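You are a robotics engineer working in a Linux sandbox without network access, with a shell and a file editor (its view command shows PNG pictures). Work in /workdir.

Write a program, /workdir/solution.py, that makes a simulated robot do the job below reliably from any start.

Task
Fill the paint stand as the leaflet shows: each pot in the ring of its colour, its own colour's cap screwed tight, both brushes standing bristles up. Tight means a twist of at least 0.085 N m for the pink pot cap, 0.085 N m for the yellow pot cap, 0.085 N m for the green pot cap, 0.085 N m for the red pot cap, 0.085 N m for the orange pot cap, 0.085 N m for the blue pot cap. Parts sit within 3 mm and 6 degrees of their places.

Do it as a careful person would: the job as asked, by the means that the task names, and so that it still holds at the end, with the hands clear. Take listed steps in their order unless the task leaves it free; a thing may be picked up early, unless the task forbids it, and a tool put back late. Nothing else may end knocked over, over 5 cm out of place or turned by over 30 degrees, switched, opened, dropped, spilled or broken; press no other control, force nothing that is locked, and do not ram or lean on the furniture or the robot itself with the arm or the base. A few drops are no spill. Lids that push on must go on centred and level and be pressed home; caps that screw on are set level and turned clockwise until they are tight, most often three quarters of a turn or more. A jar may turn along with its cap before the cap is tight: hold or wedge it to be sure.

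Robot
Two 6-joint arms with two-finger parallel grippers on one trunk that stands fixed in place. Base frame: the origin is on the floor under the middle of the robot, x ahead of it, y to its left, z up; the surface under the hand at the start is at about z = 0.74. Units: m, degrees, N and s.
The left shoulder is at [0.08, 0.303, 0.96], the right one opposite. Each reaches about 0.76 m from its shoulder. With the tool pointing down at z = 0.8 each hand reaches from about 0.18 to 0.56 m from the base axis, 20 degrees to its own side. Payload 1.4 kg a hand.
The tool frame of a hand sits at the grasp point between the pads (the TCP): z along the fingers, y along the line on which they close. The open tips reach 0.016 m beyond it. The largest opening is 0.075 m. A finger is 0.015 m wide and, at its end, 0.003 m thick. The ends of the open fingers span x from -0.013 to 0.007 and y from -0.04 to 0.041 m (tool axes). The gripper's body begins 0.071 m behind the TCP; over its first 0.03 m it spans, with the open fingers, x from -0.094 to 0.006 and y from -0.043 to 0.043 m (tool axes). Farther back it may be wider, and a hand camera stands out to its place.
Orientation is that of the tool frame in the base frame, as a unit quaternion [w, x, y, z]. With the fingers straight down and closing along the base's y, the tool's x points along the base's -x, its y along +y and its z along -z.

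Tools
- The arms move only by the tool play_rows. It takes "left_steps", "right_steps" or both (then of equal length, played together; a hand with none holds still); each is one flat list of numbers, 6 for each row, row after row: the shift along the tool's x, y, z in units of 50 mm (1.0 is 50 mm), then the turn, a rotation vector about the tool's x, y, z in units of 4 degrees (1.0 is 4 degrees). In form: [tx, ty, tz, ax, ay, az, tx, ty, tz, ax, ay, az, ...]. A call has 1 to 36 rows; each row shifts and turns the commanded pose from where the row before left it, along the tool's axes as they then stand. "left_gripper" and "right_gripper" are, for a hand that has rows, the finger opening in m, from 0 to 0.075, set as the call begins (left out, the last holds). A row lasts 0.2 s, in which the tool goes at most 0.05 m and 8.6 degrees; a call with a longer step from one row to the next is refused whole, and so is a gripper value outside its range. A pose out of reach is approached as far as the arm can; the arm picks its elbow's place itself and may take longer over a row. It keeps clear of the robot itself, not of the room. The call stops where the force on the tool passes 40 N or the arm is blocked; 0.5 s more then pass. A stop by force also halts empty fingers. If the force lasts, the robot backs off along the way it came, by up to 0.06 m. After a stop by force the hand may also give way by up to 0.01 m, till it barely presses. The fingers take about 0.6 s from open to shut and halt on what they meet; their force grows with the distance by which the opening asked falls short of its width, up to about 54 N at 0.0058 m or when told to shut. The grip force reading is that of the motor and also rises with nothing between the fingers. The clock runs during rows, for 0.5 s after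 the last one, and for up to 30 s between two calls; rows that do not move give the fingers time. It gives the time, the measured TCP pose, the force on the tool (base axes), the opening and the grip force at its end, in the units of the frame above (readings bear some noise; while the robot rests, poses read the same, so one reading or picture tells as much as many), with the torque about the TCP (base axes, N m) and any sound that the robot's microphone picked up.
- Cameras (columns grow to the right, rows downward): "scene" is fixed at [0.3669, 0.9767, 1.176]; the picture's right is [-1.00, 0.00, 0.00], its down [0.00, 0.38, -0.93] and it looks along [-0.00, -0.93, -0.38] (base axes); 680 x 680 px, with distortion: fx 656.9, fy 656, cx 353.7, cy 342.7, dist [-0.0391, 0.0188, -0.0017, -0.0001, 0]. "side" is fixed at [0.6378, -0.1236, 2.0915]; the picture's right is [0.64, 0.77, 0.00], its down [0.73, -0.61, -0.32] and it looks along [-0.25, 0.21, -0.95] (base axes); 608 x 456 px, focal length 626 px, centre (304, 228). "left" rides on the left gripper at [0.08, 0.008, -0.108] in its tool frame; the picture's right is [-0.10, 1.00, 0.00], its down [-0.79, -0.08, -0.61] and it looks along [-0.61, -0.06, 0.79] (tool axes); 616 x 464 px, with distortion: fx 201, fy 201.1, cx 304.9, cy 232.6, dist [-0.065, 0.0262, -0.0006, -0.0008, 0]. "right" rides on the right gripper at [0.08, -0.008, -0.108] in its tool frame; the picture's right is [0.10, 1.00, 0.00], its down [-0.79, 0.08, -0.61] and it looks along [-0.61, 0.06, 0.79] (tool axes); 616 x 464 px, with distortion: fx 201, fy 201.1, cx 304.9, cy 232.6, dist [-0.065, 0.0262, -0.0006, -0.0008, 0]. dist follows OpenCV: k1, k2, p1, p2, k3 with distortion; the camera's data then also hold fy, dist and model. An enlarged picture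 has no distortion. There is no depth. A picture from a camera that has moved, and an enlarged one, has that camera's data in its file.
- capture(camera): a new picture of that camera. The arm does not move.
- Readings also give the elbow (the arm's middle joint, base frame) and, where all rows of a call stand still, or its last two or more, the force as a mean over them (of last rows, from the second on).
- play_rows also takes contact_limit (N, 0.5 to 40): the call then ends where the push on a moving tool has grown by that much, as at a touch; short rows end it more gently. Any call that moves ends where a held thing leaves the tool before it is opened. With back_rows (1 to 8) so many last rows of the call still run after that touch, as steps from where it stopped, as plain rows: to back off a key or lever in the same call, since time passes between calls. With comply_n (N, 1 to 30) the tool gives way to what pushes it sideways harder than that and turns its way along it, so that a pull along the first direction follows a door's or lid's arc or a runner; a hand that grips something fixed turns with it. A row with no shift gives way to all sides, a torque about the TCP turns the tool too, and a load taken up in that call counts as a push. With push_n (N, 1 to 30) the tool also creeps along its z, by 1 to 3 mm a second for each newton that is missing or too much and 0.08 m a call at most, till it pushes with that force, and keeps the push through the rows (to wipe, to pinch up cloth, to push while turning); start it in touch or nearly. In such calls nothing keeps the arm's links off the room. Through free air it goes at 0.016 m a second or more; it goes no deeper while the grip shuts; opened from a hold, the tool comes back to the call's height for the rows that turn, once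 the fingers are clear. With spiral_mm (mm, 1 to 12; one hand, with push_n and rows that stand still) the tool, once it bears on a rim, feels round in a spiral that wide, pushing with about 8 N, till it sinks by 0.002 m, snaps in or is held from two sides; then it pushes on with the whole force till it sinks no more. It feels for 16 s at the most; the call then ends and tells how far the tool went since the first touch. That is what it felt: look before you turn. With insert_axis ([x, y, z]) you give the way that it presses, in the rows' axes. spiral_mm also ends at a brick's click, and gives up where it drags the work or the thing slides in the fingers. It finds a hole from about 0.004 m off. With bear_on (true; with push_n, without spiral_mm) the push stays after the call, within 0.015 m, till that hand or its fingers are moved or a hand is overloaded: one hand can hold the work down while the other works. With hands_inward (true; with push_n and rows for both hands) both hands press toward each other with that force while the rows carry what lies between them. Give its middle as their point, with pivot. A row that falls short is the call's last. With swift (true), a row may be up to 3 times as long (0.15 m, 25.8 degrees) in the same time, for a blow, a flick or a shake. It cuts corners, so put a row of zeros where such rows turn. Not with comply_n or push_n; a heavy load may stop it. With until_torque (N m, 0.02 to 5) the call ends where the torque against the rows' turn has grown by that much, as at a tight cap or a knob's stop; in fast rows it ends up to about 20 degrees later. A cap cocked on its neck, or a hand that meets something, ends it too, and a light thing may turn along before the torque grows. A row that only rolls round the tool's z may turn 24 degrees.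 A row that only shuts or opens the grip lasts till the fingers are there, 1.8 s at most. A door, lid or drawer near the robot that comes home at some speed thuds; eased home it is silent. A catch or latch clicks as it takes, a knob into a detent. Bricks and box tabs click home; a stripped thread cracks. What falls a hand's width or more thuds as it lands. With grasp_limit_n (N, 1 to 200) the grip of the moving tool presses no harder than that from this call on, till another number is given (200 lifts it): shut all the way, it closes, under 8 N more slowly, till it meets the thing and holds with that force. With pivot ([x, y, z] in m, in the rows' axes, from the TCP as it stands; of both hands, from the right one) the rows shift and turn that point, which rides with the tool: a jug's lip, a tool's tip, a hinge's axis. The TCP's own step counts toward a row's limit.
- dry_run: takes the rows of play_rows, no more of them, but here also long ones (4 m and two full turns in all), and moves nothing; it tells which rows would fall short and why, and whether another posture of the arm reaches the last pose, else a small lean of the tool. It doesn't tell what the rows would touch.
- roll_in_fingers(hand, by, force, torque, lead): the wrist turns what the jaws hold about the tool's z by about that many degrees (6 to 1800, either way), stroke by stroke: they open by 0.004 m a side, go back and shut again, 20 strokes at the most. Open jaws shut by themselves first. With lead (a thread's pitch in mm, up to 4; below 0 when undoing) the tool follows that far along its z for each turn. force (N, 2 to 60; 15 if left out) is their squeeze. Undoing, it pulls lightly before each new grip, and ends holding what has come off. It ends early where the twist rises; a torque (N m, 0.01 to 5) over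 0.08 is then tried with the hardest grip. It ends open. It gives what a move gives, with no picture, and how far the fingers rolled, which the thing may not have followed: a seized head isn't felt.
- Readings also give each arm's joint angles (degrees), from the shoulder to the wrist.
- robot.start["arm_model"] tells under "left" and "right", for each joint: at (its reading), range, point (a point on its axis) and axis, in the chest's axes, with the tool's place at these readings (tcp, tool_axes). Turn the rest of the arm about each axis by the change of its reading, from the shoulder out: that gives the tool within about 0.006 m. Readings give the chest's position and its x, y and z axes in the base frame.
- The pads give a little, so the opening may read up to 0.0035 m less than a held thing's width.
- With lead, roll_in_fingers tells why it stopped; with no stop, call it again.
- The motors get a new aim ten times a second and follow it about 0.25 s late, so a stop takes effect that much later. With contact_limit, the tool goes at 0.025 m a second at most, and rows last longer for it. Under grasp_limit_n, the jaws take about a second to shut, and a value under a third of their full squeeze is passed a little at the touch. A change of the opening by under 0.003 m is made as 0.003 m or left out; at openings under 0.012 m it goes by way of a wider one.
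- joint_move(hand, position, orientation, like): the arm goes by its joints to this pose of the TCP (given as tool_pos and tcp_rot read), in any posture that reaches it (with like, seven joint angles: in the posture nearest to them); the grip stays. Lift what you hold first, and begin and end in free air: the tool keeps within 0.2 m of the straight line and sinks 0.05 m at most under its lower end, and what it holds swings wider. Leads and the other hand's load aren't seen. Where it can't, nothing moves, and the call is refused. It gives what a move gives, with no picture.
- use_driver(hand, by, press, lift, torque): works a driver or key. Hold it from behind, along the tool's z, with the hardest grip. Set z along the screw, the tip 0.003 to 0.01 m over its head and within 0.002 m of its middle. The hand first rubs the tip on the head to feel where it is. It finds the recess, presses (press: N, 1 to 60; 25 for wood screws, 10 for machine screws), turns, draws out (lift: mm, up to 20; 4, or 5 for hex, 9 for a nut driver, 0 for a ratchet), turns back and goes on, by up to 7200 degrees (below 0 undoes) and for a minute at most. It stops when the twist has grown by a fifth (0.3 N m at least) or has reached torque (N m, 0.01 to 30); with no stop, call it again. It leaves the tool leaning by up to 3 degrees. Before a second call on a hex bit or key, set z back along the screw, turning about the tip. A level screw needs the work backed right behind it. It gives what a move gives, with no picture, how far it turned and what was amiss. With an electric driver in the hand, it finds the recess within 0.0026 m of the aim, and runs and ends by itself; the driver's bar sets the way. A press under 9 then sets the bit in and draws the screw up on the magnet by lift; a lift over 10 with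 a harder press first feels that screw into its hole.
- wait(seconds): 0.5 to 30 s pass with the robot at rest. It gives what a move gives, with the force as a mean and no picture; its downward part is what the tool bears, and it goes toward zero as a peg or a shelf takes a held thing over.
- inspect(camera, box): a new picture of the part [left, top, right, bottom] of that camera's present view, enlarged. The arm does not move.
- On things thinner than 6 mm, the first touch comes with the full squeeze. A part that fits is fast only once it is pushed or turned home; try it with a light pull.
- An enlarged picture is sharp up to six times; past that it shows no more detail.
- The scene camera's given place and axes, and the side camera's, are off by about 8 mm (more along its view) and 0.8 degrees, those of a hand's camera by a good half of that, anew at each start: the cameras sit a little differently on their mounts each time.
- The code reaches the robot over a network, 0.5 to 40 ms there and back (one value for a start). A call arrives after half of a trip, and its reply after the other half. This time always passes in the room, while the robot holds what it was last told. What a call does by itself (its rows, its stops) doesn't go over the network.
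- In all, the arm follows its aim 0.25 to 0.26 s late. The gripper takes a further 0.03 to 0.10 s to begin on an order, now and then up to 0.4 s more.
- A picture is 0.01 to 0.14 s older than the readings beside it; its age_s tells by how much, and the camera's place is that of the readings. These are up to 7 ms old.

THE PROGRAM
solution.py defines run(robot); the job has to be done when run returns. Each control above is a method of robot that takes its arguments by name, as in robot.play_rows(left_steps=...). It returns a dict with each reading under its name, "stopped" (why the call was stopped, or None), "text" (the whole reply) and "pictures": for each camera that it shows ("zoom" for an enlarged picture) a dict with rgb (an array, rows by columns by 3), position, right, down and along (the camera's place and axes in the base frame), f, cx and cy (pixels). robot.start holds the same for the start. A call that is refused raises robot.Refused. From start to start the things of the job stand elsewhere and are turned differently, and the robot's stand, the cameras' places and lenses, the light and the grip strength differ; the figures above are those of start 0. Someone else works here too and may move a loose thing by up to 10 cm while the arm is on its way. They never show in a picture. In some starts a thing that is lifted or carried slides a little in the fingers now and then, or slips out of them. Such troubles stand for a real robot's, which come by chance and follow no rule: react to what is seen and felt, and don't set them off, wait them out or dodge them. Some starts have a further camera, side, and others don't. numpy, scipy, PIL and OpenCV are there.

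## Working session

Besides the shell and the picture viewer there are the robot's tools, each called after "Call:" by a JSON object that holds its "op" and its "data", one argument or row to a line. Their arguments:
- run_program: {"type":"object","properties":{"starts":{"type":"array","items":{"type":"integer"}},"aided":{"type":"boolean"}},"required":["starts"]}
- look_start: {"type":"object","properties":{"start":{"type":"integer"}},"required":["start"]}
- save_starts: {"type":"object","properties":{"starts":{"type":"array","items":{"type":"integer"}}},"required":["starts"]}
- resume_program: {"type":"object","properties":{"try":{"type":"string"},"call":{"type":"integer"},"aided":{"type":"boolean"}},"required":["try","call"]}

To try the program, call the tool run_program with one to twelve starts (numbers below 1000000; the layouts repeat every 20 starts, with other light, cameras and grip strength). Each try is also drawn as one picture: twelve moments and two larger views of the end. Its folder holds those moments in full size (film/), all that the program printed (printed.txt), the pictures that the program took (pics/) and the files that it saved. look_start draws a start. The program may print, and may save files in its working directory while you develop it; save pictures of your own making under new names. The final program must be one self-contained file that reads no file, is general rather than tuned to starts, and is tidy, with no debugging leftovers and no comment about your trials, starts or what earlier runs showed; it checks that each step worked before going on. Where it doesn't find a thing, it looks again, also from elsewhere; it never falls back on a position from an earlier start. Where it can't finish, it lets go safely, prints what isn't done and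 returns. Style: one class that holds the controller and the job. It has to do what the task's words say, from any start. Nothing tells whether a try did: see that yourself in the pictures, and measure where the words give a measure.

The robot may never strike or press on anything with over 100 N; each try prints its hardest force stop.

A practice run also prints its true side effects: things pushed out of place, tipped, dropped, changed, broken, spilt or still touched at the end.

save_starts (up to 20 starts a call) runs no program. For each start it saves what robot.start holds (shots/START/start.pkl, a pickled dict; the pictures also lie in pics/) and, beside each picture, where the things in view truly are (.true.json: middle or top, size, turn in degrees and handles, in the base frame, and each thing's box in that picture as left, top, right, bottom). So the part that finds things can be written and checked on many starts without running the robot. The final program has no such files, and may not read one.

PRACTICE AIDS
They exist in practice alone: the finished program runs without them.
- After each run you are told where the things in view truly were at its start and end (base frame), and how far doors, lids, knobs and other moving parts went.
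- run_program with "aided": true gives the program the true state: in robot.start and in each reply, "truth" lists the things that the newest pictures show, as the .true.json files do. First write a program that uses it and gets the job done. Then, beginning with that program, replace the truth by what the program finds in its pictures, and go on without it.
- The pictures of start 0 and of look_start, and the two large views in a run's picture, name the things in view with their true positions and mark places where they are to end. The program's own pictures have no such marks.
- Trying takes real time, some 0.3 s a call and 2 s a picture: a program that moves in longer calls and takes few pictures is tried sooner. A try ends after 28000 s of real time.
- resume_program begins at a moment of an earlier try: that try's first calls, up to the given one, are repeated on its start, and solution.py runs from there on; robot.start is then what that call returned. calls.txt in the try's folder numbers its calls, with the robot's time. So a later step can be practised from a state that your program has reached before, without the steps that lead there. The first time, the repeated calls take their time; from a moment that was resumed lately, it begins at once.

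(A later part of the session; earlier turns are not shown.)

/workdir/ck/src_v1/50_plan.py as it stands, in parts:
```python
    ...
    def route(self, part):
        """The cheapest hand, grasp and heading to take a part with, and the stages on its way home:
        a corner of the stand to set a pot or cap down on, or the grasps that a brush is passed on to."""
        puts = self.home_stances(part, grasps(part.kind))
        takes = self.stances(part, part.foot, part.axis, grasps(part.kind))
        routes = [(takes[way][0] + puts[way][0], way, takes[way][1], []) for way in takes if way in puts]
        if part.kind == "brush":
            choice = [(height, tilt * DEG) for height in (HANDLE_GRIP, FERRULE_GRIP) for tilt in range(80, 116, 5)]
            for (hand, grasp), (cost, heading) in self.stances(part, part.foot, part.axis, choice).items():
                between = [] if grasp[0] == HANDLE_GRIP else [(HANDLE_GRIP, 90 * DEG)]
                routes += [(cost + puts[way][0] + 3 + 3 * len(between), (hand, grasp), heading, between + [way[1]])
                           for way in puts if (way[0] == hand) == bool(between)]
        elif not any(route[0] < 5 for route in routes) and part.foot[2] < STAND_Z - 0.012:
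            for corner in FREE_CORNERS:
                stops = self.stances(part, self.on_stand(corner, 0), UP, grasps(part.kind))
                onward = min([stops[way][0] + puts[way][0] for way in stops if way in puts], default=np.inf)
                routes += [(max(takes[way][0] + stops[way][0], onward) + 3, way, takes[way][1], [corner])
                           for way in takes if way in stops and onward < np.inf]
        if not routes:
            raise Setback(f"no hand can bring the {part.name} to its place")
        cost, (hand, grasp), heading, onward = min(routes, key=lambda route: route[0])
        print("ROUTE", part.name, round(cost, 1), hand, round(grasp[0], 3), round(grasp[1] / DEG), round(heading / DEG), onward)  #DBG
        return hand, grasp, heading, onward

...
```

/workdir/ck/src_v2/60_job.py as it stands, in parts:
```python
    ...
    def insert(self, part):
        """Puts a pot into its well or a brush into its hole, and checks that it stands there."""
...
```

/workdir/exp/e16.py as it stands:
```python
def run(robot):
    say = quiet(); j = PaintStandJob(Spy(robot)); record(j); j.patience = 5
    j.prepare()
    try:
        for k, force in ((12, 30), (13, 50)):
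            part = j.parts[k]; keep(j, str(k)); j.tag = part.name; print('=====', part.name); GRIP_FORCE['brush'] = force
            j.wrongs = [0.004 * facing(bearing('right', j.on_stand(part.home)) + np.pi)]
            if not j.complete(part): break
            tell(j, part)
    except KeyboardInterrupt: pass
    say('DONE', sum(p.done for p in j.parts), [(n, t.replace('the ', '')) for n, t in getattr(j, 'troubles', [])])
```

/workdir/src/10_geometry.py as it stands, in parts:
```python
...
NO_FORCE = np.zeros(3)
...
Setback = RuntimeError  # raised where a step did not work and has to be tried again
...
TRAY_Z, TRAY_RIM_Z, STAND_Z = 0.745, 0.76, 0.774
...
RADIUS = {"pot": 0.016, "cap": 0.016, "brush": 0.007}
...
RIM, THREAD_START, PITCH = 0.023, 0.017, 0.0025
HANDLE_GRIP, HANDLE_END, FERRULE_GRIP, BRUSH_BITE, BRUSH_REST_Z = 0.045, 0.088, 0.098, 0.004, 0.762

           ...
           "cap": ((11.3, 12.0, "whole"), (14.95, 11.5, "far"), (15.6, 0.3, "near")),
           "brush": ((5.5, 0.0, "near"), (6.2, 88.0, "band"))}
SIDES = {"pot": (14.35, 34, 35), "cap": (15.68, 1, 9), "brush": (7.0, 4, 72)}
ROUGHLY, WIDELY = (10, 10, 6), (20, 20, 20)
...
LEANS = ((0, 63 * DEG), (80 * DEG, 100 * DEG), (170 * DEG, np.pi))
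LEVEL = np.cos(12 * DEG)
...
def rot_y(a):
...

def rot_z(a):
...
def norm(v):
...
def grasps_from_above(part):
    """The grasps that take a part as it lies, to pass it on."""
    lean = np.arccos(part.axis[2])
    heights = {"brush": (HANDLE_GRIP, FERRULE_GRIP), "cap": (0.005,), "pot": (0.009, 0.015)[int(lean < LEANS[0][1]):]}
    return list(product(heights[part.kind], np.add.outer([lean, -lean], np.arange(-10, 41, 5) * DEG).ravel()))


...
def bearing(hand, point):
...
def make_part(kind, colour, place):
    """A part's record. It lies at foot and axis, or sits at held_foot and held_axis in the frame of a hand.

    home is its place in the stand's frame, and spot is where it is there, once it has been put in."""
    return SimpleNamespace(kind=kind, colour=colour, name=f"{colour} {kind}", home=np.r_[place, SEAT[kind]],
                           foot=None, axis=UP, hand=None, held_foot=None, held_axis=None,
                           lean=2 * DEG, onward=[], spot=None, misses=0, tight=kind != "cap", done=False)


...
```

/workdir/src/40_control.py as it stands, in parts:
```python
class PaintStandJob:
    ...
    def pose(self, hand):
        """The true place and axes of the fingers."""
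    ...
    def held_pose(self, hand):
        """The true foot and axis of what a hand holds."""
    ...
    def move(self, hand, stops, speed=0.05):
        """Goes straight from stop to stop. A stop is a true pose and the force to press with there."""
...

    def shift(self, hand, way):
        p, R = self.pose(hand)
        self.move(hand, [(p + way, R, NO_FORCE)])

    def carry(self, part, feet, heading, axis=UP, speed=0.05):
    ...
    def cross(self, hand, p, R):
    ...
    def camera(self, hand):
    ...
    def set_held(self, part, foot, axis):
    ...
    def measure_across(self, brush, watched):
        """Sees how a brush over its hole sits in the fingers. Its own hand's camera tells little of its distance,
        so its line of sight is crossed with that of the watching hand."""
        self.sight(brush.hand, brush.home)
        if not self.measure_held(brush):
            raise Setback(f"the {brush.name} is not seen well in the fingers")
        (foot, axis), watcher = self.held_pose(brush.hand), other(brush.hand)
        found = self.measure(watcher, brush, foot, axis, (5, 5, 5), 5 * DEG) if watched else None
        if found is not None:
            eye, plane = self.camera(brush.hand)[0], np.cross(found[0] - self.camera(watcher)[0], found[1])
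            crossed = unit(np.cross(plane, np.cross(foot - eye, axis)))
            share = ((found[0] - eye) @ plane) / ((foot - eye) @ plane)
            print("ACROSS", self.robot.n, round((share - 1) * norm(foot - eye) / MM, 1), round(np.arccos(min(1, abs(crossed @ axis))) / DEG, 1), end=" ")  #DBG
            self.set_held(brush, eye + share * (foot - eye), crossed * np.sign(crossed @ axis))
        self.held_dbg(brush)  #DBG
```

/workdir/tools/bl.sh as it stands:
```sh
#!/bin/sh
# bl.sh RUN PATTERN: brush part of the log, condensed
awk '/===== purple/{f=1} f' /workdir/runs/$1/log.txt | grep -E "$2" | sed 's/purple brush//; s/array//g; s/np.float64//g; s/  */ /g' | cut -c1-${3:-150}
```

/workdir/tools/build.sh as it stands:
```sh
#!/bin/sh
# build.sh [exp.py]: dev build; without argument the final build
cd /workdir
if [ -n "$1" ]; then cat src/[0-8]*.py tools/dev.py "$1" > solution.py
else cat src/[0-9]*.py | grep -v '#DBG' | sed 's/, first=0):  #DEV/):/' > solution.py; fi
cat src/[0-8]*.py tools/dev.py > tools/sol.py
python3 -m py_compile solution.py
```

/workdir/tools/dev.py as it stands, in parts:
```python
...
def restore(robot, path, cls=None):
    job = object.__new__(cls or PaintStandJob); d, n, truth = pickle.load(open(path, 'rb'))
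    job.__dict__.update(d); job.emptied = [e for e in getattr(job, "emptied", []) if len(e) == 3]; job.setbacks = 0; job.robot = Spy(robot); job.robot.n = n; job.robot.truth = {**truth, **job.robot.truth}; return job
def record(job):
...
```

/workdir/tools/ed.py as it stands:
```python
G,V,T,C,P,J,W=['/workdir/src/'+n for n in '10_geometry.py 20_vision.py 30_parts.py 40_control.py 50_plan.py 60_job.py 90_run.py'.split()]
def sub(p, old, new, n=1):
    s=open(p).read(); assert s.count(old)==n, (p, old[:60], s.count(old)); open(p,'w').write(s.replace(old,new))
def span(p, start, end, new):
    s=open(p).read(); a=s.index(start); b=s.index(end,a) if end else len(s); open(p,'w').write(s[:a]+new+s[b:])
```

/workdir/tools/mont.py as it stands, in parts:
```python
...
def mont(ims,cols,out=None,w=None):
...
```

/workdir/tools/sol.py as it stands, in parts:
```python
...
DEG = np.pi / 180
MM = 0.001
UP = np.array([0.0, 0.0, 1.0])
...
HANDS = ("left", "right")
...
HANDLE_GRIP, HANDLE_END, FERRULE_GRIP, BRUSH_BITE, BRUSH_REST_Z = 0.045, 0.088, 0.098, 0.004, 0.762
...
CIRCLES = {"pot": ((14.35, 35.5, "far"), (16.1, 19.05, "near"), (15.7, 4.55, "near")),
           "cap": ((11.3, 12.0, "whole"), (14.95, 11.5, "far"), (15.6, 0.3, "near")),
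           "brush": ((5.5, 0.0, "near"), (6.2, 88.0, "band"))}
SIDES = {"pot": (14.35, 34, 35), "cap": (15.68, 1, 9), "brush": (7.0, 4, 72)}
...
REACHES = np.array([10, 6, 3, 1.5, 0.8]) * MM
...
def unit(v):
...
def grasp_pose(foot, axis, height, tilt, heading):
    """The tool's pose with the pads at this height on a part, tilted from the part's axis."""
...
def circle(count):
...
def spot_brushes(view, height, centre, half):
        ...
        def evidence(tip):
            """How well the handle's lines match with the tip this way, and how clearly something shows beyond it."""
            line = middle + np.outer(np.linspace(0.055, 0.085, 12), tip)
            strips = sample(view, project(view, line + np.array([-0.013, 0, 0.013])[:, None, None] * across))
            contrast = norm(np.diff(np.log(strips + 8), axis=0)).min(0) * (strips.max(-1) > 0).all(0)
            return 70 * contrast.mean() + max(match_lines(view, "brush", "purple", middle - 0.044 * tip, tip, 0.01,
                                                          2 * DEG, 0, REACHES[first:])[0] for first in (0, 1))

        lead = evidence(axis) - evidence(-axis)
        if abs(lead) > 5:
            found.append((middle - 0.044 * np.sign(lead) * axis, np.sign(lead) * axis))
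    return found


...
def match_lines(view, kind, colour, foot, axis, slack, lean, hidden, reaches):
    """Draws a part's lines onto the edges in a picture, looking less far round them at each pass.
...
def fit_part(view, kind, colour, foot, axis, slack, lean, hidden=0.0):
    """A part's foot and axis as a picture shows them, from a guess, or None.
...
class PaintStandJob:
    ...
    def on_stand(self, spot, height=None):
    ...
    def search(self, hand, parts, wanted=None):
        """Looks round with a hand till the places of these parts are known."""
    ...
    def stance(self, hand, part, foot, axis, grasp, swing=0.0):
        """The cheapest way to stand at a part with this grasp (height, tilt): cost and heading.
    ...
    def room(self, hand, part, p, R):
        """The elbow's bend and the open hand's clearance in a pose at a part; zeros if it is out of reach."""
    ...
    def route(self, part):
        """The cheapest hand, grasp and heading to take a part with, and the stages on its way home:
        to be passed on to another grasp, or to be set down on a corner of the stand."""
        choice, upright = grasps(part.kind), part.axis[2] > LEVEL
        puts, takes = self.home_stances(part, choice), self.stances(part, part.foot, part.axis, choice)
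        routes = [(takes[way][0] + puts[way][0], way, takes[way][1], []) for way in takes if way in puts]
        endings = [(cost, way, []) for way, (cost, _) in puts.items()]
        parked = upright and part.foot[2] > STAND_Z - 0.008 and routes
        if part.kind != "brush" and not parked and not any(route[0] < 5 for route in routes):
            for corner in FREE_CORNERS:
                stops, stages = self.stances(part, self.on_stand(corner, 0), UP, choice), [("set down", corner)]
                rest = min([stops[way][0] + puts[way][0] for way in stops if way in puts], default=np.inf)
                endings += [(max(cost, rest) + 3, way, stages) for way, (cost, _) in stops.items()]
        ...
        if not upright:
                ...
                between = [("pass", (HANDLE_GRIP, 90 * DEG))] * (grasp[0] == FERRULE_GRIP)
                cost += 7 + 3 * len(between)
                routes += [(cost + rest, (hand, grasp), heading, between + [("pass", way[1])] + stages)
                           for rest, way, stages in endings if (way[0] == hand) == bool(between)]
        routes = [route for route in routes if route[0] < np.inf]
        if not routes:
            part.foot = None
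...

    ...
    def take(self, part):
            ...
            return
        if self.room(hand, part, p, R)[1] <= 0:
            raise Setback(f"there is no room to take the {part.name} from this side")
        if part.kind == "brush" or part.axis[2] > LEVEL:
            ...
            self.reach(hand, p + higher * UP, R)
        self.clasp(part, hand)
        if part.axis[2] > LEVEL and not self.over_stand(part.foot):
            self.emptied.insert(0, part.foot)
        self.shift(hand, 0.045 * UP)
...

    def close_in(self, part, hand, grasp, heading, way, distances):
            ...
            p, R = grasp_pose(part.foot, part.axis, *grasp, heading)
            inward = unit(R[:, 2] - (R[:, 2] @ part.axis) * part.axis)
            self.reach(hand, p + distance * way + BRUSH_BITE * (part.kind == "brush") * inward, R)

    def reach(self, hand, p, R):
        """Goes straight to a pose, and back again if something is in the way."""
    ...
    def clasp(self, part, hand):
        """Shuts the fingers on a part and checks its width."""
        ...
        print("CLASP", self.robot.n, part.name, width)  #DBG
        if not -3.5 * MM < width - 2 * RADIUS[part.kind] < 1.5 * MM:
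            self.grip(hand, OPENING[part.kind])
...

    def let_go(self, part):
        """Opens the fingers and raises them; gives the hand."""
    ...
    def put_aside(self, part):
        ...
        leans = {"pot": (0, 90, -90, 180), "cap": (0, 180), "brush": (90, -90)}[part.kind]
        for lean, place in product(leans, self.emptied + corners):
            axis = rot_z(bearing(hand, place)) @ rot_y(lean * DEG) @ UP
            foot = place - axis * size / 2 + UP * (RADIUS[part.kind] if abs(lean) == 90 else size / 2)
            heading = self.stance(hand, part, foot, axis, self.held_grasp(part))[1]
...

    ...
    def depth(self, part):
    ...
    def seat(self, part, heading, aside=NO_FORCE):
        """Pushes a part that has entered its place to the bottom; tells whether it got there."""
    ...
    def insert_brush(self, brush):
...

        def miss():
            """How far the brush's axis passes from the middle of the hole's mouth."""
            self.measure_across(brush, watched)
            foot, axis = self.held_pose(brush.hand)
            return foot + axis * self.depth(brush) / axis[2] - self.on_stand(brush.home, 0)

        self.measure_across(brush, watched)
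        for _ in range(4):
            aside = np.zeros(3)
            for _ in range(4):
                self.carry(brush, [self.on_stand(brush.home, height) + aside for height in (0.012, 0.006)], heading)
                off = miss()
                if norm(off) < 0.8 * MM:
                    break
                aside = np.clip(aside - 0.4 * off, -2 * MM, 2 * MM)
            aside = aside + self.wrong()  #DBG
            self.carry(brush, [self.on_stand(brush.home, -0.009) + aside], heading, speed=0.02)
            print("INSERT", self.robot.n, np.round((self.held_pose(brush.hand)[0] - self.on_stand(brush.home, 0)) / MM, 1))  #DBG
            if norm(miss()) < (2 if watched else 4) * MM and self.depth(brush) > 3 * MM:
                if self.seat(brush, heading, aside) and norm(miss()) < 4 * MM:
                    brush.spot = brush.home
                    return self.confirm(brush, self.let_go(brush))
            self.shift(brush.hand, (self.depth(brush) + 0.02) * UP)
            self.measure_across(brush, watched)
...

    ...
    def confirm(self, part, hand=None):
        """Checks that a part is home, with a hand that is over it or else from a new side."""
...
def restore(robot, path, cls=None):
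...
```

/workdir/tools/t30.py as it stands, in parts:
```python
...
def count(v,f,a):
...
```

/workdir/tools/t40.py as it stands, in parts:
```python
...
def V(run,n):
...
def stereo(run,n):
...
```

View /workdir/v/a.png

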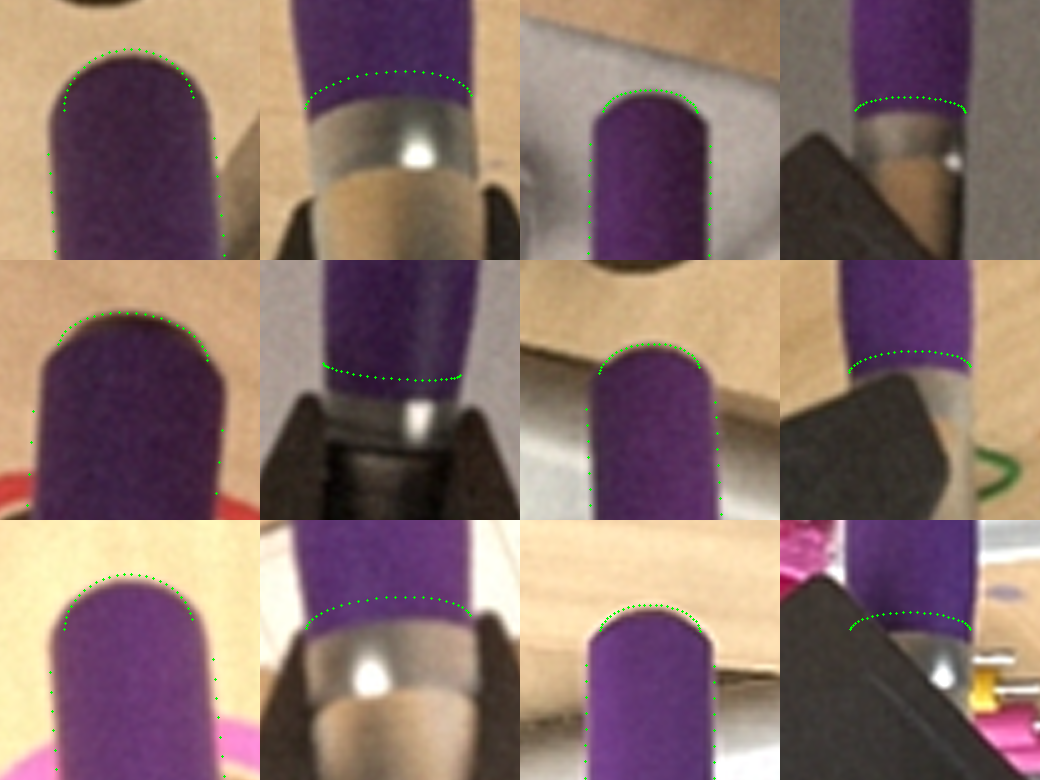

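```bash
cd /workdir && cat > tools/t42.py <<'E'
from t40 import *
import sol
pairs=[]
for run in sys.argv[1:]:
    ms=[(int(m.group(1)),float(m.group(2))) for m in re.finditer(r'ACROSS (\d+) .*HELD \[.* (\S+)\] lean',open(f'/workdir/runs/{run}/log.txt').read())]
    ns=[n for n,h in ms if h>15]+[n for n,h in ms if 4<h<15][::2]
    pairs+=[stereo(run,n)[:4] for n in ns]
print(len(pairs))
def errs():
    out=[]
    for a,b,foot,axis in pairs:
        row=[]
        for v in (a,b):
            c,f,ax=match_lines(v,'brush','purple',foot,axis,np.ones(3)*.02,10*DEG,0,REACHES[2:])
            n=unit(foot-v.p); n=unit(n-(n@axis)*axis)
            row+=[(f-foot)@n/MM,(f+.098*ax-foot-.098*axis)@n/MM,c]
        out.append(row)
    return np.array(out)
for r,rb,hb,band in [(7,5.5,0,88),(6.8,5.5,0,88),(6.8,5.5,0,89.5),(6.8,5.5,0,90),(6.8,5.3,0,90),(6.8,5.5,0,90.5),(6.75,5.3,0,90),(6.85,5.3,0,90),(6.8,5.1,0,90),(6.8,5.3,0,89.5)]:
    sol.SIDES['brush']=(r,4,72); sol.CIRCLES['brush']=((rb,hb,'near'),(6.2,band,'band'))
    e=errs(); print((r,rb,hb,band),'mean',e.mean(0).round(1),'sd',e.std(0).round(1))
E
python3 tools/t42.py 056_start400 056_start416 056_start409
```

```text
12
(7, 5.5, 0, 88) mean [ -1.1   5.3  91.2   3.5  12.8 111. ] sd [2.3 4.1 9.  2.5 4.9 7. ]
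(6.8, 5.5, 0, 88) mean [ -1.7   1.8 102.8  -1.8   1.1 109.6] sd [ 1.1  3.1 10.4  2.2  4.3  5.9]
(6.8, 5.5, 0, 89.5) mean [  0.1   1.1 102.9  -0.3  -0.9 108.8] sd [ 1.   3.  10.1  2.3  4.2  5.8]
(6.8, 5.5, 0, 90) mean [  0.7   0.8 102.2   0.2  -1.5 109.8] sd [1.3 3.6 9.9 2.3 4.2 4.8]
(6.8, 5.3, 0, 90) mean [  0.6   1.  101.8  -0.   -1.4 108.9] sd [ 1.4  3.5 10.5  2.2  4.1  5.3]
(6.8, 5.5, 0, 90.5) mean [  1.2   0.6 101.5   0.9  -1.7 108.8] sd [ 1.4  3.8 10.1  2.4  4.3  5.5]
(6.75, 5.3, 0, 90) mean [  0.3  -0.4 100.4  -1.3  -3.9 108.7] sd [1.6 4.  9.7 2.3 4.2 5.9]
(6.85, 5.3, 0, 90) mean [  0.7   2.4 103.1   1.6   1.7 109. ] sd [ 1.2  3.1 11.5  2.3  4.4  5.6]
(6.8, 5.1, 0, 90) mean [  0.2   1.7 102.2   0.   -0.8 108.2] sd [ 1.3  3.2 10.5  2.2  4.2  5.7]
(6.8, 5.3, 0, 89.5) mean [ -0.    1.3 102.5  -0.3  -0.5 108.8] sd [ 1.2  3.1 10.2  2.3  4.4  5.5]
```

```bash
cd /workdir && cat > tools/t43.py <<'E'
import sys,pickle
sys.path.insert(0,'/workdir/tools')
from sol import *
class R_: start={}; Refused=Exception
j=restore(R_(),f'/workdir/runs/{sys.argv[1]}/ck_12.pkl')
for part in j.parts[12:]:
  for hand in HANDS:
    out=[]
    for t in range(30,91,5):
        c,h=j.stance(hand,part,j.on_stand(part.home),UP,(FERRULE_GRIP,t*DEG))
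        out.append('%d:%s'%(t,'-' if h is None else '%.1f/%d'%(c,j.room(hand,part,*grasp_pose(j.on_stand(part.home)+.06*UP,UP,FERRULE_GRIP,t*DEG,h))[0]/DEG)))
    print(hand,j.on_stand(part.home)[:2].round(2),' '.join(out))
E
for s in 409 416 400; do python3 tools/t43.py 056_start$s; done
```

```text
left [0.7  0.01] 30:- 35:- 40:- 45:- 50:- 55:- 60:9.1/47 65:8.2/58 70:8.6/66 75:11.9/42 80:- 85:- 90:-
right [0.7  0.01] 30:- 35:- 40:- 45:- 50:- 55:- 60:9.7/42 65:8.6/54 70:- 75:- 80:- 85:- 90:-
left [0.48 0.11] 30:1.2/95 35:1.7/102 40:2.1/109 45:2.5/115 50:2.9/121 55:3.3/127 60:3.7/133 65:4.2/138 70:4.6/142 75:5.0/146 80:9.5/145 85:- 90:-
right [0.48 0.11] 30:- 35:2.4/52 40:2.1/65 45:2.5/75 50:2.9/84 55:3.3/91 60:3.7/98 65:4.2/104 70:4.6/109 75:5.2/112 80:9.5/112 85:- 90:-
left [ 0.23 -0.1 ] 30:1.2/99 35:1.7/106 40:2.3/112 45:5.0/116 50:5.4/122 55:7.8/127 60:8.2/132 65:8.7/137 70:- 75:- 80:- 85:- 90:-
right [ 0.23 -0.1 ] 30:1.8/136 35:2.2/141 40:2.8/143 45:3.3/147 50:3.9/146 55:4.3/149 60:4.8/152 65:5.2/155 70:5.6/159 75:6.2/148 80:- 85:- 90:-
left [0.44 0.02] 30:1.2/88 35:1.7/96 40:2.1/103 45:2.5/110 50:3.2/115 55:3.6/121 60:4.0/127 65:4.7/129 70:5.3/129 75:6.0/126 80:10.0/129 85:- 90:-
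right [0.44 0.02] 30:1.2/78 35:1.7/87 40:2.6/92 45:3.2/95 50:3.9/95 55:4.3/101 60:4.8/106 65:5.4/101 70:6.3/67 75:8.5/95 80:12.5/100 85:- 90:-
left [0.33 0.26] 30:1.2/136 35:1.7/141 40:2.6/143 45:3.2/145 50:3.7/149 55:4.1/153 60:4.8/151 65:5.2/154 70:5.6/158 75:6.2/147 80:- 85:- 90:-
right [0.33 0.26] 30:- 35:- 40:4.3/42 45:3.6/52 50:4.9/69 55:5.6/77 60:6.0/84 65:6.7/87 70:9.8/86 75:13.5/83 80:15.3/75 85:- 90:-
left [0.36 0.02] 30:1.2/105 35:1.7/112 40:2.3/118 45:3.0/122 50:3.4/127 55:4.1/128 60:4.5/133 65:5.2/131 70:5.8/126 75:6.5/115 80:10.5/118 85:- 90:-
right [0.36 0.02] 30:1.2/99 35:1.7/106 40:2.1/113 45:2.5/119 50:2.9/125 55:3.3/131 60:3.7/136 65:4.2/141 70:4.6/146 75:5.0/150 80:9.8/144 85:- 90:-
```

```bash
cd /workdir/tools && cat > p62.py <<'E'
from ed import *
sub(G,"= 0.045, 0.088, 0.098, 0.004, 0.762","= 0.045, 0.09, 0.098, 0.004, 0.762")
sub(G,'"brush": ((5.5, 0.0, "near"), (6.2, 88.0, "band"))}','"brush": ((5.4, 0.0, "near"), (6.2, 89.6, "band"))}')
sub(G,'"brush": (7.0, 4, 72)}','"brush": (6.8, 4, 72)}')
sub(T,'"purple", middle - 0.044 * tip, tip, 0.01,\n                                                          2 * DEG, 0,','"purple", middle - HANDLE_GRIP * tip, tip,\n                                                          0.01, 2 * DEG, 0,')
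sub(T,"found.append((middle - 0.044 * np.sign(lead) * axis,","found.append((middle - HANDLE_GRIP * np.sign(lead) * axis,")
span(C,"            eye, plane = self.camera(brush.hand)[0]","        self.held_dbg(brush)",'''            eye, plane = self.camera(brush.hand)[0], np.cross(found[0] - self.camera(watcher)[0], found[1])
            height = HANDLE_END * (foot[2] < STAND_Z)
            ray = foot + height * axis - eye
            crossed = unit(np.cross(plane, np.cross(ray, axis)))
            crossed, share = crossed * np.sign(crossed @ axis), ((found[0] - eye) @ plane) / (ray @ plane)
            print("ACROSS", self.robot.n, round((share - 1) * norm(ray) / MM, 1), round(np.arccos(min(1, abs(crossed @ axis))) / DEG, 1), end=" ")  #DBG
            self.set_held(brush, eye + share * ray - height * crossed, crossed)
''')
span(J,"        self.measure_across(brush, watched)\n        for _ in range(4):","            self.shift(brush.hand, (self.depth",'''        self.measure_across(brush, watched)
        for _ in range(4):
            aside = np.zeros(3)
            aside = wrong = self.wrong()  #DBG
            for _ in range(6):
                self.carry(brush, [self.on_stand(brush.home, height) + aside for height in (0.016, 0.009)], heading)
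                print("READ", np.round((self.held_pose(brush.hand)[0] - self.on_stand(brush.home, 0) - aside) / MM, 1), end=" ")  #DBG
                off = miss()
                off = off - wrong  #DBG
                if norm(off) < MM:
                    break
                aside = aside - 0.3 * off
            self.shift(brush.hand, (self.depth(brush) - 0.011) * UP, 0.02)
            print("INSERT", self.robot.n, np.round((self.held_pose(brush.hand)[0] - self.on_stand(brush.home, 0)) / MM, 1))  #DBG
            if norm(miss()) < (2 if watched else 4) * MM and self.depth(brush) > 3 * MM:
                if self.seat(brush, heading) and norm(miss()) < 4 * MM:
                    brush.spot = brush.home
                    return self.confirm(brush, self.let_go(brush))
''')
sub(C,'''    def shift(self, hand, way):
        p, R = self.pose(hand)
        self.move(hand, [(p + way, R, NO_FORCE)])
''','''    def shift(self, hand, way, speed=0.05):
        p, R = self.pose(hand)
        self.move(hand, [(p + way, R, NO_FORCE)], speed)
''')
sub(J,"if not -3.5 * MM < width - 2 * RADIUS[part.kind] < 1.5 * MM:","if not -(5 if part.kind == \"brush\" else 3.5) * MM < width - 2 * RADIUS[part.kind] < 1.5 * MM:")
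sub(J,'''        for lean, place in product(leans, self.emptied + corners):
            axis = rot_z(bearing(hand, place)) @ rot_y(lean * DEG) @ UP
''','''        for lean, turn, place in product(leans, (0, 90), self.emptied + corners):
            axis = rot_z(bearing(hand, place) + turn * DEG) @ rot_y(lean * DEG) @ UP
''')
E
python3 p62.py && cd .. && sed -i 's/((12, 30), (13, 50))/((12, 50), (13, 50))/; s/j.wrongs = \[0.004 \* facing(bearing(.right., j.on_stand(part.home)) + np.pi)\]/j.wrongs = [0.0035 * facing(bearing("right", j.on_stand(part.home)) + np.pi * (k - 12))]/' exp/e16.py && grep wrongs exp/e16.py && tools/build.sh exp/e16.py
```

```text
            j.wrongs = [0.0035 * facing(bearing("right", j.on_stand(part.home)) + np.pi * (k - 12))]
```

Call:
{"op": "run_program", "data": {
  "starts": [400,416,409,405],
  "aided": true
}}

```text
start 400: the program ran to its end; ended at 242 s after 187 calls; force stops 0; side effects: none; picture: runs/057_start400/film.png
truly, at the start (base frame, m): paint stand middle [0.387, 0.135, 0.757], turned 96.0 degrees; pink paint pot middle [0.472, 0.471, 0.763], turned -38.0 degrees; yellow paint pot middle [0.313, 0.464, 0.763], turned -138.0 degrees; green paint pot middle [0.373, 0.372, 0.763], turned 10.0 degrees; red paint pot middle [0.476, 0.381, 0.763], turned -13.0 degrees; orange paint pot middle [0.316, 0.374, 0.763], turned -113.0 degrees; blue paint pot middle [0.413, 0.476, 0.763], turned -74.0 degrees; chubby brush middle [0.356, -0.199, 0.762], turned -92.0 degrees; chubby brush middle [0.355, -0.245, 0.762], turned -92.0 degrees; pink pot cap middle [0.294, -0.148, 0.751], turned -132.0 degrees; yellow pot cap middle [0.446, -0.153, 0.751], turned -52.0 degrees; green pot cap middle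 [0.356, -0.096, 0.751], turned -112.0 degrees; red pot cap middle [0.28, -0.094, 0.751], turned -152.0 degrees; orange pot cap middle [0.37, -0.151, 0.751], turned -92.0 degrees; blue pot cap middle [0.431, -0.099, 0.751], turned -72.0 degrees; cap tray middle [0.361, -0.164, 0.75], turned -92.0 degrees
truly, at the end (base frame, m): paint stand middle [0.387, 0.135, 0.757], turned 96.0 degrees; pink paint pot middle [0.472, 0.471, 0.763], turned -38.0 degrees; yellow paint pot middle [0.313, 0.464, 0.763], turned -138.0 degrees; green paint pot middle [0.373, 0.372, 0.763], turned 10.0 degrees; red paint pot middle [0.476, 0.381, 0.763], turned -13.0 degrees; orange paint pot middle [0.316, 0.374, 0.763], turned -113.0 degrees; blue paint pot middle [0.413, 0.476, 0.763], turned -74.0 degrees; chubby brush middle [0.367, 0.01, 0.815], turned -53.0 degrees; chubby brush middle [0.339, 0.253, 0.815], turned -36.0 degrees; pink pot cap middle [0.294, -0.148, 0.751], turned -132.0 degrees; yellow pot cap middle [0.446, -0.153, 0.751], turned -52.0 degrees; green pot cap middle [0.356, -0.096, 0.751], turned -112.0 degrees; red pot cap middle [0.28, -0.094, 0.751], turned -152.0 degrees; orange pot cap middle [0.37, -0.151, 0.751], turned -92.0 degrees; blue pot cap middle [0.431, -0.099, 0.751], turned -72.0 degrees; cap tray middle [0.361, -0.164, 0.75], turned -92.0 degrees
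DONE 2 []

start 416: the program ran to its end; ended at 241 s after 197 calls; force stops 0; side effects: none; picture: runs/057_start416/film.png
truly, at the start (base frame, m): paint stand middle [0.328, -0.01, 0.757], turned -149.0 degrees; pink paint pot middle [0.415, 0.307, 0.763], turned -47.0 degrees; yellow paint pot middle [0.256, 0.325, 0.763], turned -147.0 degrees; green paint pot middle [0.344, 0.257, 0.763], turned -55.0 degrees; red paint pot middle [0.405, 0.217, 0.763], turned -22.0 degrees; orange paint pot middle [0.246, 0.236, 0.763], turned -122.0 degrees; blue paint pot middle [0.336, 0.316, 0.763], turned -97.0 degrees; chubby brush middle [0.328, -0.35, 0.762], turned -86.0 degrees; chubby brush middle [0.331, -0.396, 0.762], turned -86.0 degrees; pink pot cap middle [0.26, -0.306, 0.751], turned -126.0 degrees; yellow pot cap middle [0.412, -0.295, 0.751], turned -46.0 degrees; green pot cap middle [0.316, -0.248, 0.751], turned -106.0 degrees; red pot cap middle [0.24, -0.254, 0.751], turned -146.0 degrees; orange pot cap middle [0.336, -0.301, 0.751], turned -86.0 degrees; blue pot cap middle [0.391, -0.242, 0.751], turned -66.0 degrees; pot tray middle [0.33, 0.271, 0.747], turned -97.0 degrees
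truly, at the end (base frame, m): paint stand middle [0.328, -0.01, 0.757], turned -149.0 degrees; pink paint pot middle [0.415, 0.307, 0.763], turned -47.0 degrees; yellow paint pot middle [0.256, 0.325, 0.763], turned -147.0 degrees; green paint pot middle [0.344, 0.257, 0.763], turned -55.0 degrees; red paint pot middle [0.405, 0.217, 0.763], turned -22.0 degrees; orange paint pot middle [0.246, 0.236, 0.763], turned -122.0 degrees; blue paint pot middle [0.336, 0.316, 0.763], turned -97.0 degrees; chubby brush middle [0.45, 0.024, 0.815], turned -8.0 degrees; chubby brush middle [0.241, -0.101, 0.815], turned -11.0 degrees; pink pot cap middle [0.26, -0.306, 0.751], turned -126.0 degrees; yellow pot cap middle [0.412, -0.295, 0.751], turned -46.0 degrees; green pot cap middle [0.316, -0.248, 0.751], turned -106.0 degrees; red pot cap middle [0.24, -0.254, 0.751], turned -146.0 degrees; orange pot cap middle [0.336, -0.301, 0.751], turned -86.0 degrees; blue pot cap middle [0.391, -0.242, 0.751], turned -66.0 degrees; paint set leaflet middle [0.698, 0.027, 0.873], turned -79.0 degrees
DONE 2 []

start 409: the program ran to its end; ended at 336 s after 287 calls; force stops 0; side effects: none; picture: runs/057_start409/film.png
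truly, at the start (base frame, m): paint stand middle [0.575, 0.038, 0.757], turned -24.0 degrees; pink paint pot middle [0.606, 0.385, 0.763], turned -32.0 degrees; yellow paint pot middle [0.447, 0.362, 0.763], turned -132.0 degrees; green paint pot middle [0.533, 0.274, 0.763], turned -15.0 degrees; red paint pot middle [0.618, 0.296, 0.763], turned -7.0 degrees; orange paint pot middle [0.46, 0.273, 0.763], turned -107.0 degrees; blue paint pot middle [0.526, 0.338, 0.763], turned 112.0 degrees; chubby brush middle [0.53, -0.295, 0.762], turned -87.0 degrees; chubby brush middle [0.532, -0.341, 0.762], turned -87.0 degrees; pink pot cap middle [0.464, -0.249, 0.751], turned -127.0 degrees; yellow pot cap middle [0.616, -0.242, 0.751], turned -47.0 degrees; green pot cap middle [0.521, -0.192, 0.751], turned -107.0 degrees; red pot cap middle [0.445, -0.195, 0.751], turned -147.0 degrees; orange pot cap middle [0.54, -0.245, 0.751], turned -87.0 degrees; blue pot cap middle [0.597, -0.189, 0.751], turned -67.0 degrees; cap tray middle [0.532, -0.26, 0.75], turned -87.0 degrees
truly, at the end (base frame, m): paint stand middle [0.575, 0.038, 0.757], turned -24.0 degrees; pink paint pot middle [0.606, 0.385, 0.763], turned -32.0 degrees; yellow paint pot middle [0.447, 0.362, 0.763], turned -132.0 degrees; green paint pot middle [0.533, 0.274, 0.763], turned -15.0 degrees; red paint pot middle [0.618, 0.296, 0.763], turned -7.0 degrees; orange paint pot middle [0.46, 0.273, 0.763], turned -107.0 degrees; blue paint pot middle [0.526, 0.338, 0.763], turned 112.0 degrees; chubby brush middle [0.477, 0.118, 0.815], turned -19.0 degrees; chubby brush middle [0.7, 0.019, 0.815], turned -20.0 degrees; pink pot cap middle [0.464, -0.249, 0.751], turned -127.0 degrees; yellow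 pot cap middle [0.616, -0.242, 0.751], turned -47.0 degrees; green pot cap middle [0.521, -0.192, 0.751], turned -107.0 degrees; red pot cap middle [0.445, -0.195, 0.751], turned -147.0 degrees; orange pot cap middle [0.54, -0.245, 0.751], turned -87.0 degrees; blue pot cap middle [0.597, -0.189, 0.751], turned -67.0 degrees; pot tray middle [0.533, 0.329, 0.747], turned -82.0 degrees
DONE 2 []

start 405: the program ran to its end; ended at 318 s after 236 calls; force stops 0; side effects: none; picture: runs/057_start405/film.png
truly, at the start (base frame, m): paint stand middle [0.571, -0.091, 0.757], turned 160.0 degrees; pink paint pot middle [0.583, 0.3, 0.763], turned -22.0 degrees; yellow paint pot middle [0.431, 0.25, 0.763], turned -122.0 degrees; green paint pot middle [0.553, 0.209, 0.763], turned 56.0 degrees; red paint pot middle [0.611, 0.215, 0.763], turned 3.0 degrees; orange paint pot middle [0.459, 0.165, 0.763], turned -97.0 degrees; blue paint pot middle [0.507, 0.275, 0.763], turned -72.0 degrees; chubby brush middle [0.51, -0.396, 0.762], turned -88.0 degrees; chubby brush middle [0.511, -0.442, 0.762], turned -88.0 degrees; pink pot cap middle [0.444, -0.349, 0.751], turned -128.0 degrees; yellow pot cap middle [0.596, -0.344, 0.751], turned -48.0 degrees; green pot cap middle [0.502, -0.293, 0.751], turned -108.0 degrees; red pot cap middle [0.426, -0.296, 0.751], turned -148.0 degrees; orange pot cap middle [0.52, -0.347, 0.751], turned -88.0 degrees; blue pot cap middle [0.578, -0.291, 0.751], turned -68.0 degrees; cap tray middle [0.513, -0.361, 0.75], turned -88.0 degrees
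truly, at the end (base frame, m): paint stand middle [0.571, -0.091, 0.757], turned 160.0 degrees; pink paint pot middle [0.583, 0.3, 0.763], turned -22.0 degrees; yellow paint pot middle [0.431, 0.25, 0.763], turned -122.0 degrees; green paint pot middle [0.553, 0.209, 0.763], turned 56.0 degrees; red paint pot middle [0.611, 0.215, 0.763], turned 3.0 degrees; orange paint pot middle [0.459, 0.165, 0.763], turned -97.0 degrees; blue paint pot middle [0.507, 0.275, 0.763], turned -72.0 degrees; chubby brush middle [0.674, -0.164, 0.815], turned -106.0 degrees; chubby brush middle [0.444, -0.082, 0.815], turned -42.0 degrees; pink pot cap middle [0.444, -0.349, 0.751], turned -128.0 degrees; yellow pot cap middle [0.596, -0.344, 0.751], turned -48.0 degrees; green pot cap middle [0.502, -0.293, 0.751], turned -108.0 degrees; red pot cap middle [0.426, -0.296, 0.751], turned -148.0 degrees; orange pot cap middle [0.52, -0.347, 0.751], turned -88.0 degrees; blue pot cap middle [0.578, -0.291, 0.751], turned -68.0 degrees; paint set leaflet middle [0.87, -0.126, 0.873], turned -86.0 degrees
DONE 2 []
```

```bash
cd /workdir; cat > tools/bs.py <<'E'
import sys,re,numpy as np
# bs.py RUN..: per brush: clasp widths, bite, grasp, alignment offsets, descents
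for run in sys.argv[1:]:
    t=open(f'/workdir/runs/{run}/log.txt').read()
    for sec in t.split('===== ')[1:]:
        if not sec.startswith('purple'): continue
        o=[run[-3:]]; first=True; prev=''
        for l in sec.split('\n'):
            if l.startswith('CLASP'): o.append('c%.1f'%(float(l.split()[-1])*1e3)); first=True
            if l.startswith('Setback'): o.append('<'+l[9:].replace('the ','').replace('purple brush','')+'>')
            if l.startswith('WATCH 0'): o.append('NOWATCH')
            if l.startswith('INSERT'): o.append('|')
            m=re.search(r'(?:ACROSS \d+ (\S+) (\S+) )?HELD \[(.*?)\] lean (\S+) grasp (\S+) (\S+) bite (\S+) true (.*)',l)
            if m:
                f=np.array(m.group(3).split(),float)
                if first: o.append('[h%s t%s b%s mono %s/%s]'%(m.group(5),m.group(6),m.group(7),m.group(1),m.group(2))); first=False
                elif prev=='INSERT' or f[2]<3: o.append('(%.1f z%.0f t%.0f %s)'%(np.hypot(*f[:2]),f[2],float(m.group(6)),m.group(8)[1:-1].replace(' ','')))
                elif f[2]<15: o.append('%.1f'%np.hypot(*f[:2])+('' if m.group(1) else '*'))
                prev=''
            if l.startswith('INSERT'): prev='INSERT'
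        print(' '.join(o))
E
python3 tools/bs.py 057_start400 057_start416 057_start409 057_start405
```

```text
400 c12.9 c11.6 [h95.7 t44.5 b3.7 mono 0.5/0.4] 3.7 3.4 | (0.3 z-11 t44 -11,1) (0.2 z-27 t44 -27,0)
400 c11.2 [h97.4 t70.5 b1.8 mono 0.0/1.0] 7.5 4.6 3.1 4.5 3.4 | (0.6 z-9 t71 -9,1) (0.4 z-27 t70 -27,0)
416 c11.2 [h96.5 t70.7 b3.0 mono -0.1/1.4] 1.8 2.1 4.4 5.1 3.1 | (0.7 z-1 t76 -2,4) 2.1 2.2 2.6 0.5 | (0.4 z-11 t76 -11,0) (0.9 z-27 t76 -27,0)
416 c11.2 [h96.0 t70.3 b4.3 mono -0.3/0.4] 4.9 2.4 4.3 | (0.4 z-6 t70 -7,1) (0.5 z-27 t70 -27,0)
409 c12.9 c11.4 [h96.0 t63.9 b5.7 mono 0.6/0.8] 2.8 2.8 5.1 3.6 | (3.2 z0 t64 0,0) 3.2 5.6 3.8 1.6 1.8 2.5 0.7 | (0.9 z-2 t65 -3,0) 1.3 2.3 2.4 0.3 | (0.5 z-8 t65 -9,0) (0.4 z-27 t65 -27,0)
409 c12.9 c11.0 [h93.6 t42.4 b11.9 mono -1.6/1.3] 3.7 | (3.6 z3 t48 0,4) 7.8 1.6 1.0 1.0 1.6 0.3 | (1.1 z-12 t48 -12,0) (1.0 z-27 t48 -27,0)
405 c12.8 c11.2 [h95.1 t45.4 b-1.6 mono 1.2/0.9] 0.9 4.6 5.3 5.3 4.6 4.0 | (9.0 z0 t46 0,1) 3.1 0.4 | (0.7 z-10 t46 -11,0) (0.4 z-26 t45 -27,1)
405 c11.2 c12.8 c10.8 [h98.3 t53.8 b-5.1 mono -0.4/0.7] 3.9 | (0.4 z-7 t53 -7,1) (0.4 z-27 t51 -27,2)
```

```bash
cd /workdir && for s in 405 409; do tools/bl.sh 057_start$s 'MEASURE.*(20, 20|10, 10)|CLASP' 110 | sed 's/\[[0-9]*, [0-9]*,.*//' | tr '\n' ' '; echo; done; cat tools/t28.py
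```

```text
MEASURE 83 (10, 10, 6) (([-1.1, 0. , -1. ]), (0.2))  MEASURE 85 (10, 10, 6) (([ 0.9, 1.1, -0.9]), (0.3))  CLASP 87 0.0128 MEASURE 96 (20, 20, 20) (([2.7, 3.2, 0.1]), (1.5))  MEASURE 98 (10, 10, 6) (([ 0. , -0.1, -0.9]), (0.4))  CLASP 100 0.0112 MEASURE 171 (10, 10, 6) (([ 0.1, 0.7, -5.4]), (2.6))  MEASURE 173 (10, 10, 6) (([0.7, 1.5, 1.4]), (0.8))  CLASP 175 0.0112 MEASURE 184 (20, 20, 20) (([ -4.8, -17.5, -1.1]), (12.3))  MEASURE 186 (10, 10, 6) (([0.3, 0.8, 1. ]), (0.8))  CLASP 188 0.0128 MEASURE 200 (20, 20, 20) (([-4.7, -3. , 2. ]), (4.2))  MEASURE 202 (10, 10, 6) (([-0.7, 0.3, -0.5]), (1.5))  CLASP 204 0.0108 
MEASURE 87 (10, 10, 6) (([ 0.2, 0. , -0.4]), (1.4))  MEASURE 89 (10, 10, 6) (([0.3, 1.6, 0.1]), (0.4))  CLASP 91 0.0129 MEASURE 100 (20, 20, 20) (([-3.1, -3.9, -5.7]), (1.3))  MEASURE 102 (10, 10, 6) (([-0.2, 1.3, 0.2]), (0.6))  CLASP 104 0.0114 MEASURE 210 (10, 10, 6) (([ 0.1, -0.1, -0.7]), (1.0))  MEASURE 212 (10, 10, 6) (([ 0.4, 3.1, -1.8]), (0.4))  CLASP 214 0.0129 MEASURE 223 (20, 20, 20) (([ 1.1, -12.2, -3.4]), (2.5))  MEASURE 225 (10, 10, 6) (([-2.1, 2.8, 0.7]), (0.4))  CLASP 227 0.011 
from data import *
ims=[]
for a in sys.argv[1:]:
    r,n=a.split(':'); d=one(r,int(n)); v=d['v']; f=fit_part(v,*d['args']); im=overlay(v,not os.environ.get('FULL')); cv2.putText(im,n+(' ok' if f else ' FAIL'),(5,20),0,.6,(255,0,0),2); ims.append(im)
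mont(ims,4,'/workdir/v/a.png',300)
```

```bash
cd /workdir && cat > tools/t44.py <<'E'
import sys,pickle
sys.path.insert(0,'/workdir/tools')
from t40 import *
from mont import mont
ims=[]
for a in sys.argv[1:]:
    run,n=a.split(':'); v,d=V(run,int(n)); f=fit_part(v,*d['args']); im=v.rgb.astype('u1')[...,::-1].copy()
    if f:
        v.dbgs=[]; match_lines(v,d['args'][0],d['args'][1],*f,*d['args'][4:],REACHES[3:])
        rows,uv,nr,off,sh,good,seen,mis=v.dbgs[-1]
        for u,g,s in zip(uv,good,seen): cv2.circle(im,tuple(np.round(u).astype(int).tolist()),2,(0,255,0) if g else (0,255,255) if s else (0,0,255),-1)
    cv2.putText(im,n+(' ok' if f else ' FAIL'),(5,30),0,1,(255,0,0),2); ims.append(im)
mont(ims,3,'/workdir/v/a.png',400)
E
python3 tools/t44.py 057_start405:98 057_start405:202 057_start409:225
```

```text
(no output)
```

View /workdir/v/a.png

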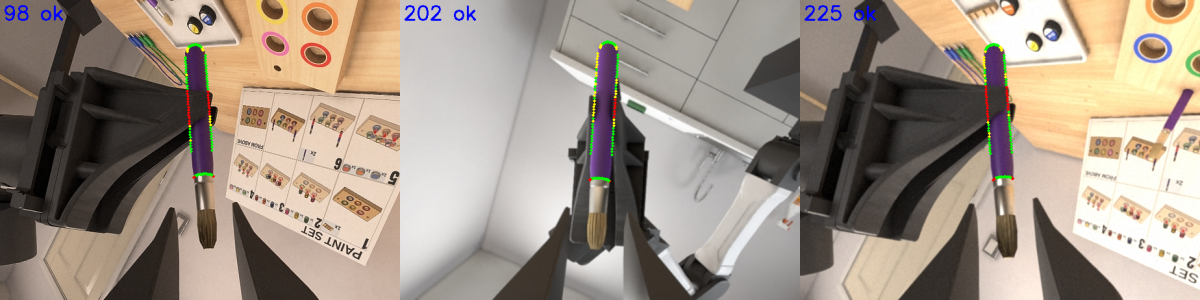

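```bash
cd /workdir/tools && cat > p63.py <<'E'
from ed import *
sub(G,"HANDLE_GRIP, HANDLE_END, FERRULE_GRIP, BRUSH_BITE, BRUSH_REST_Z = 0.045, 0.09, 0.098, 0.004, 0.762",
"BUTT_GRIP, HANDLE_GRIP, HANDLE_END, FERRULE_GRIP = 0.02, 0.045, 0.09, 0.098\nBRUSH_BITE, BRUSH_REST_Z = 0.004, 0.762")
sub(G,'''    heights = {"brush": (HANDLE_GRIP, FERRULE_GRIP), "cap": (0.005,), "pot": (0.009, 0.015)[int(lean < LEANS[0][1]):]}
''','''    heights = {"pot": (0.009, 0.015)[int(lean < LEANS[0][1]):], "cap": (0.005,),
               "brush": (HANDLE_GRIP, FERRULE_GRIP, BUTT_GRIP)}
''')
sub(G,"lean=2 * DEG, onward=[], spot=None, misses=0, tight=kind != \"cap\", done=False)","lean=2 * DEG, onward=[], tried=[], spot=None, misses=0, tight=kind != \"cap\", done=False)")
sub(G,"""    home is its place in the stand's frame, and spot is where it is there, once it has been put in.\"\"\"""",
"""    home is its place in the stand's frame, and spot is where it is there, once it has been put in.
    onward are the stages left on its way home, and tried the heights at which it could not be taken.\"\"\"""")
sub(J,"""            inward = unit(R[:, 2] - (R[:, 2] @ part.axis) * part.axis)
            self.reach(hand, p + distance * way + BRUSH_BITE * (part.kind == "brush") * inward, R)
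""","""            if part.kind == "brush":
                # It goes deeper into the fingers, the more so where there is nothing under it.
                p = p + BRUSH_BITE * (2 if part.hand else 1) * unit(R[:, 2] - (R[:, 2] @ part.axis) * part.axis)
            self.reach(hand, p + distance * way, R)
""")
sub(J,"""        if self.room(hand, part, p, R)[1] <= 0:
            raise Setback(f"there is no room""","""        part.tried.append(grasp[0])
        if self.room(hand, part, p, R)[1] <= 0:
            raise Setback(f"there is no room""")
sub(J,"""        self.clasp(part, hand)
        if part.axis[2] > LEVEL and""","""        self.clasp(part, hand)
        part.tried = []
        if part.axis[2] > LEVEL and""")
sub(P,"cost += 7 + 3 * len(between)","cost += 7 + 3 * len(between) + 6 * (grasp[0] == BUTT_GRIP)")
sub(P,"""        routes = [route for route in routes if route[0] < np.inf]
""","""        routes = [(cost + 4 * part.tried.count(way[1][0]), way, *rest) for cost, way, *rest in routes if cost < np.inf]
""")
sub(T,"""        if abs(lead) > 5:
            found.append((middle - HANDLE_GRIP * np.sign(lead) * axis, np.sign(lead) * axis))
""","""        if abs(lead) > 5:
            guess = middle - HANDLE_GRIP * np.sign(lead) * axis, np.sign(lead) * axis
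            found.append(fit_part(view, "brush", "purple", *guess, np.full(3, 0.01), 2 * DEG) or guess)
""")
sub(C,"""            self.set_held(brush, eye + share * ray - height * crossed, crossed)
""","""            if abs(share - 1) < 0.1 and crossed @ axis > LEVEL:
                self.set_held(brush, eye + share * ray - height * crossed, crossed)
""")
E
python3 p63.py; cd ..; sed -i 's/job.setbacks = 0; job.robot/job.setbacks = 0; [setattr(p, "tried", getattr(p, "tried", [])) for p in job.parts]; job.robot/' tools/dev.py; grep -n 'BUTT_GRIP' src/*.py | wc -l; awk '$2>180 && $2<420' runs/055_start410/calls.txt | awk '{printf "%s%s ", $1,substr($4,1,1)}'
```

```text
3
144p 145j 146i 147i 148p 149i 150i 151p 152p 153p 154p 155i 156i 157p 158j 159p 160i 161i 162p 163i 164p 165p 166p 167i 168p 169j 170i 171i 172p 173p 174p 175p 176j 177p 178j 179p 180i 181i 182p 183i 184p 185p 186p 187i 188p 189j 190i 191i 192p 193i 194i 195p 196p 197p 198p 199i 200i 201p 202j 203p 204i 205i 206p 207i 208p 209p 210p 211i 212p 213p 214j 215p 216j 217i 218i 219i 220p 221j 222i 223i 224i 225p 226j 227i 228p 229j 230i 231i 232i 233p 234j 235i 236i 237i 238p 239j 240i 241p 242j 243i 244i 245i 246p 247j 248i 249i 250i 251p 252j 253i 254p 255j 256i 257i 258i 259p 260j 261i 262i 263i 264p 265j 266i 267p 268j 269i 270i 271i 272p 273j 274i 275i 276i 277p 278j 279i 280i 281i 282p 283j 284p 285j 286p 287i 288i 289p 290i 291p 292j 293p 294i 295i 296p 297i 298p 299p 300p 301i 302p 303j 304i 305i 306p 307i 308i 309p 310p 311p 312p 313i 314i 315p 316j 317p 318j 319p 320i 321i 322p 323i 324p 325p 326p 327i 328p 329j 330i 331i 332p 333i 334i 335p 336p 337p 338p 339i 340i 
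```

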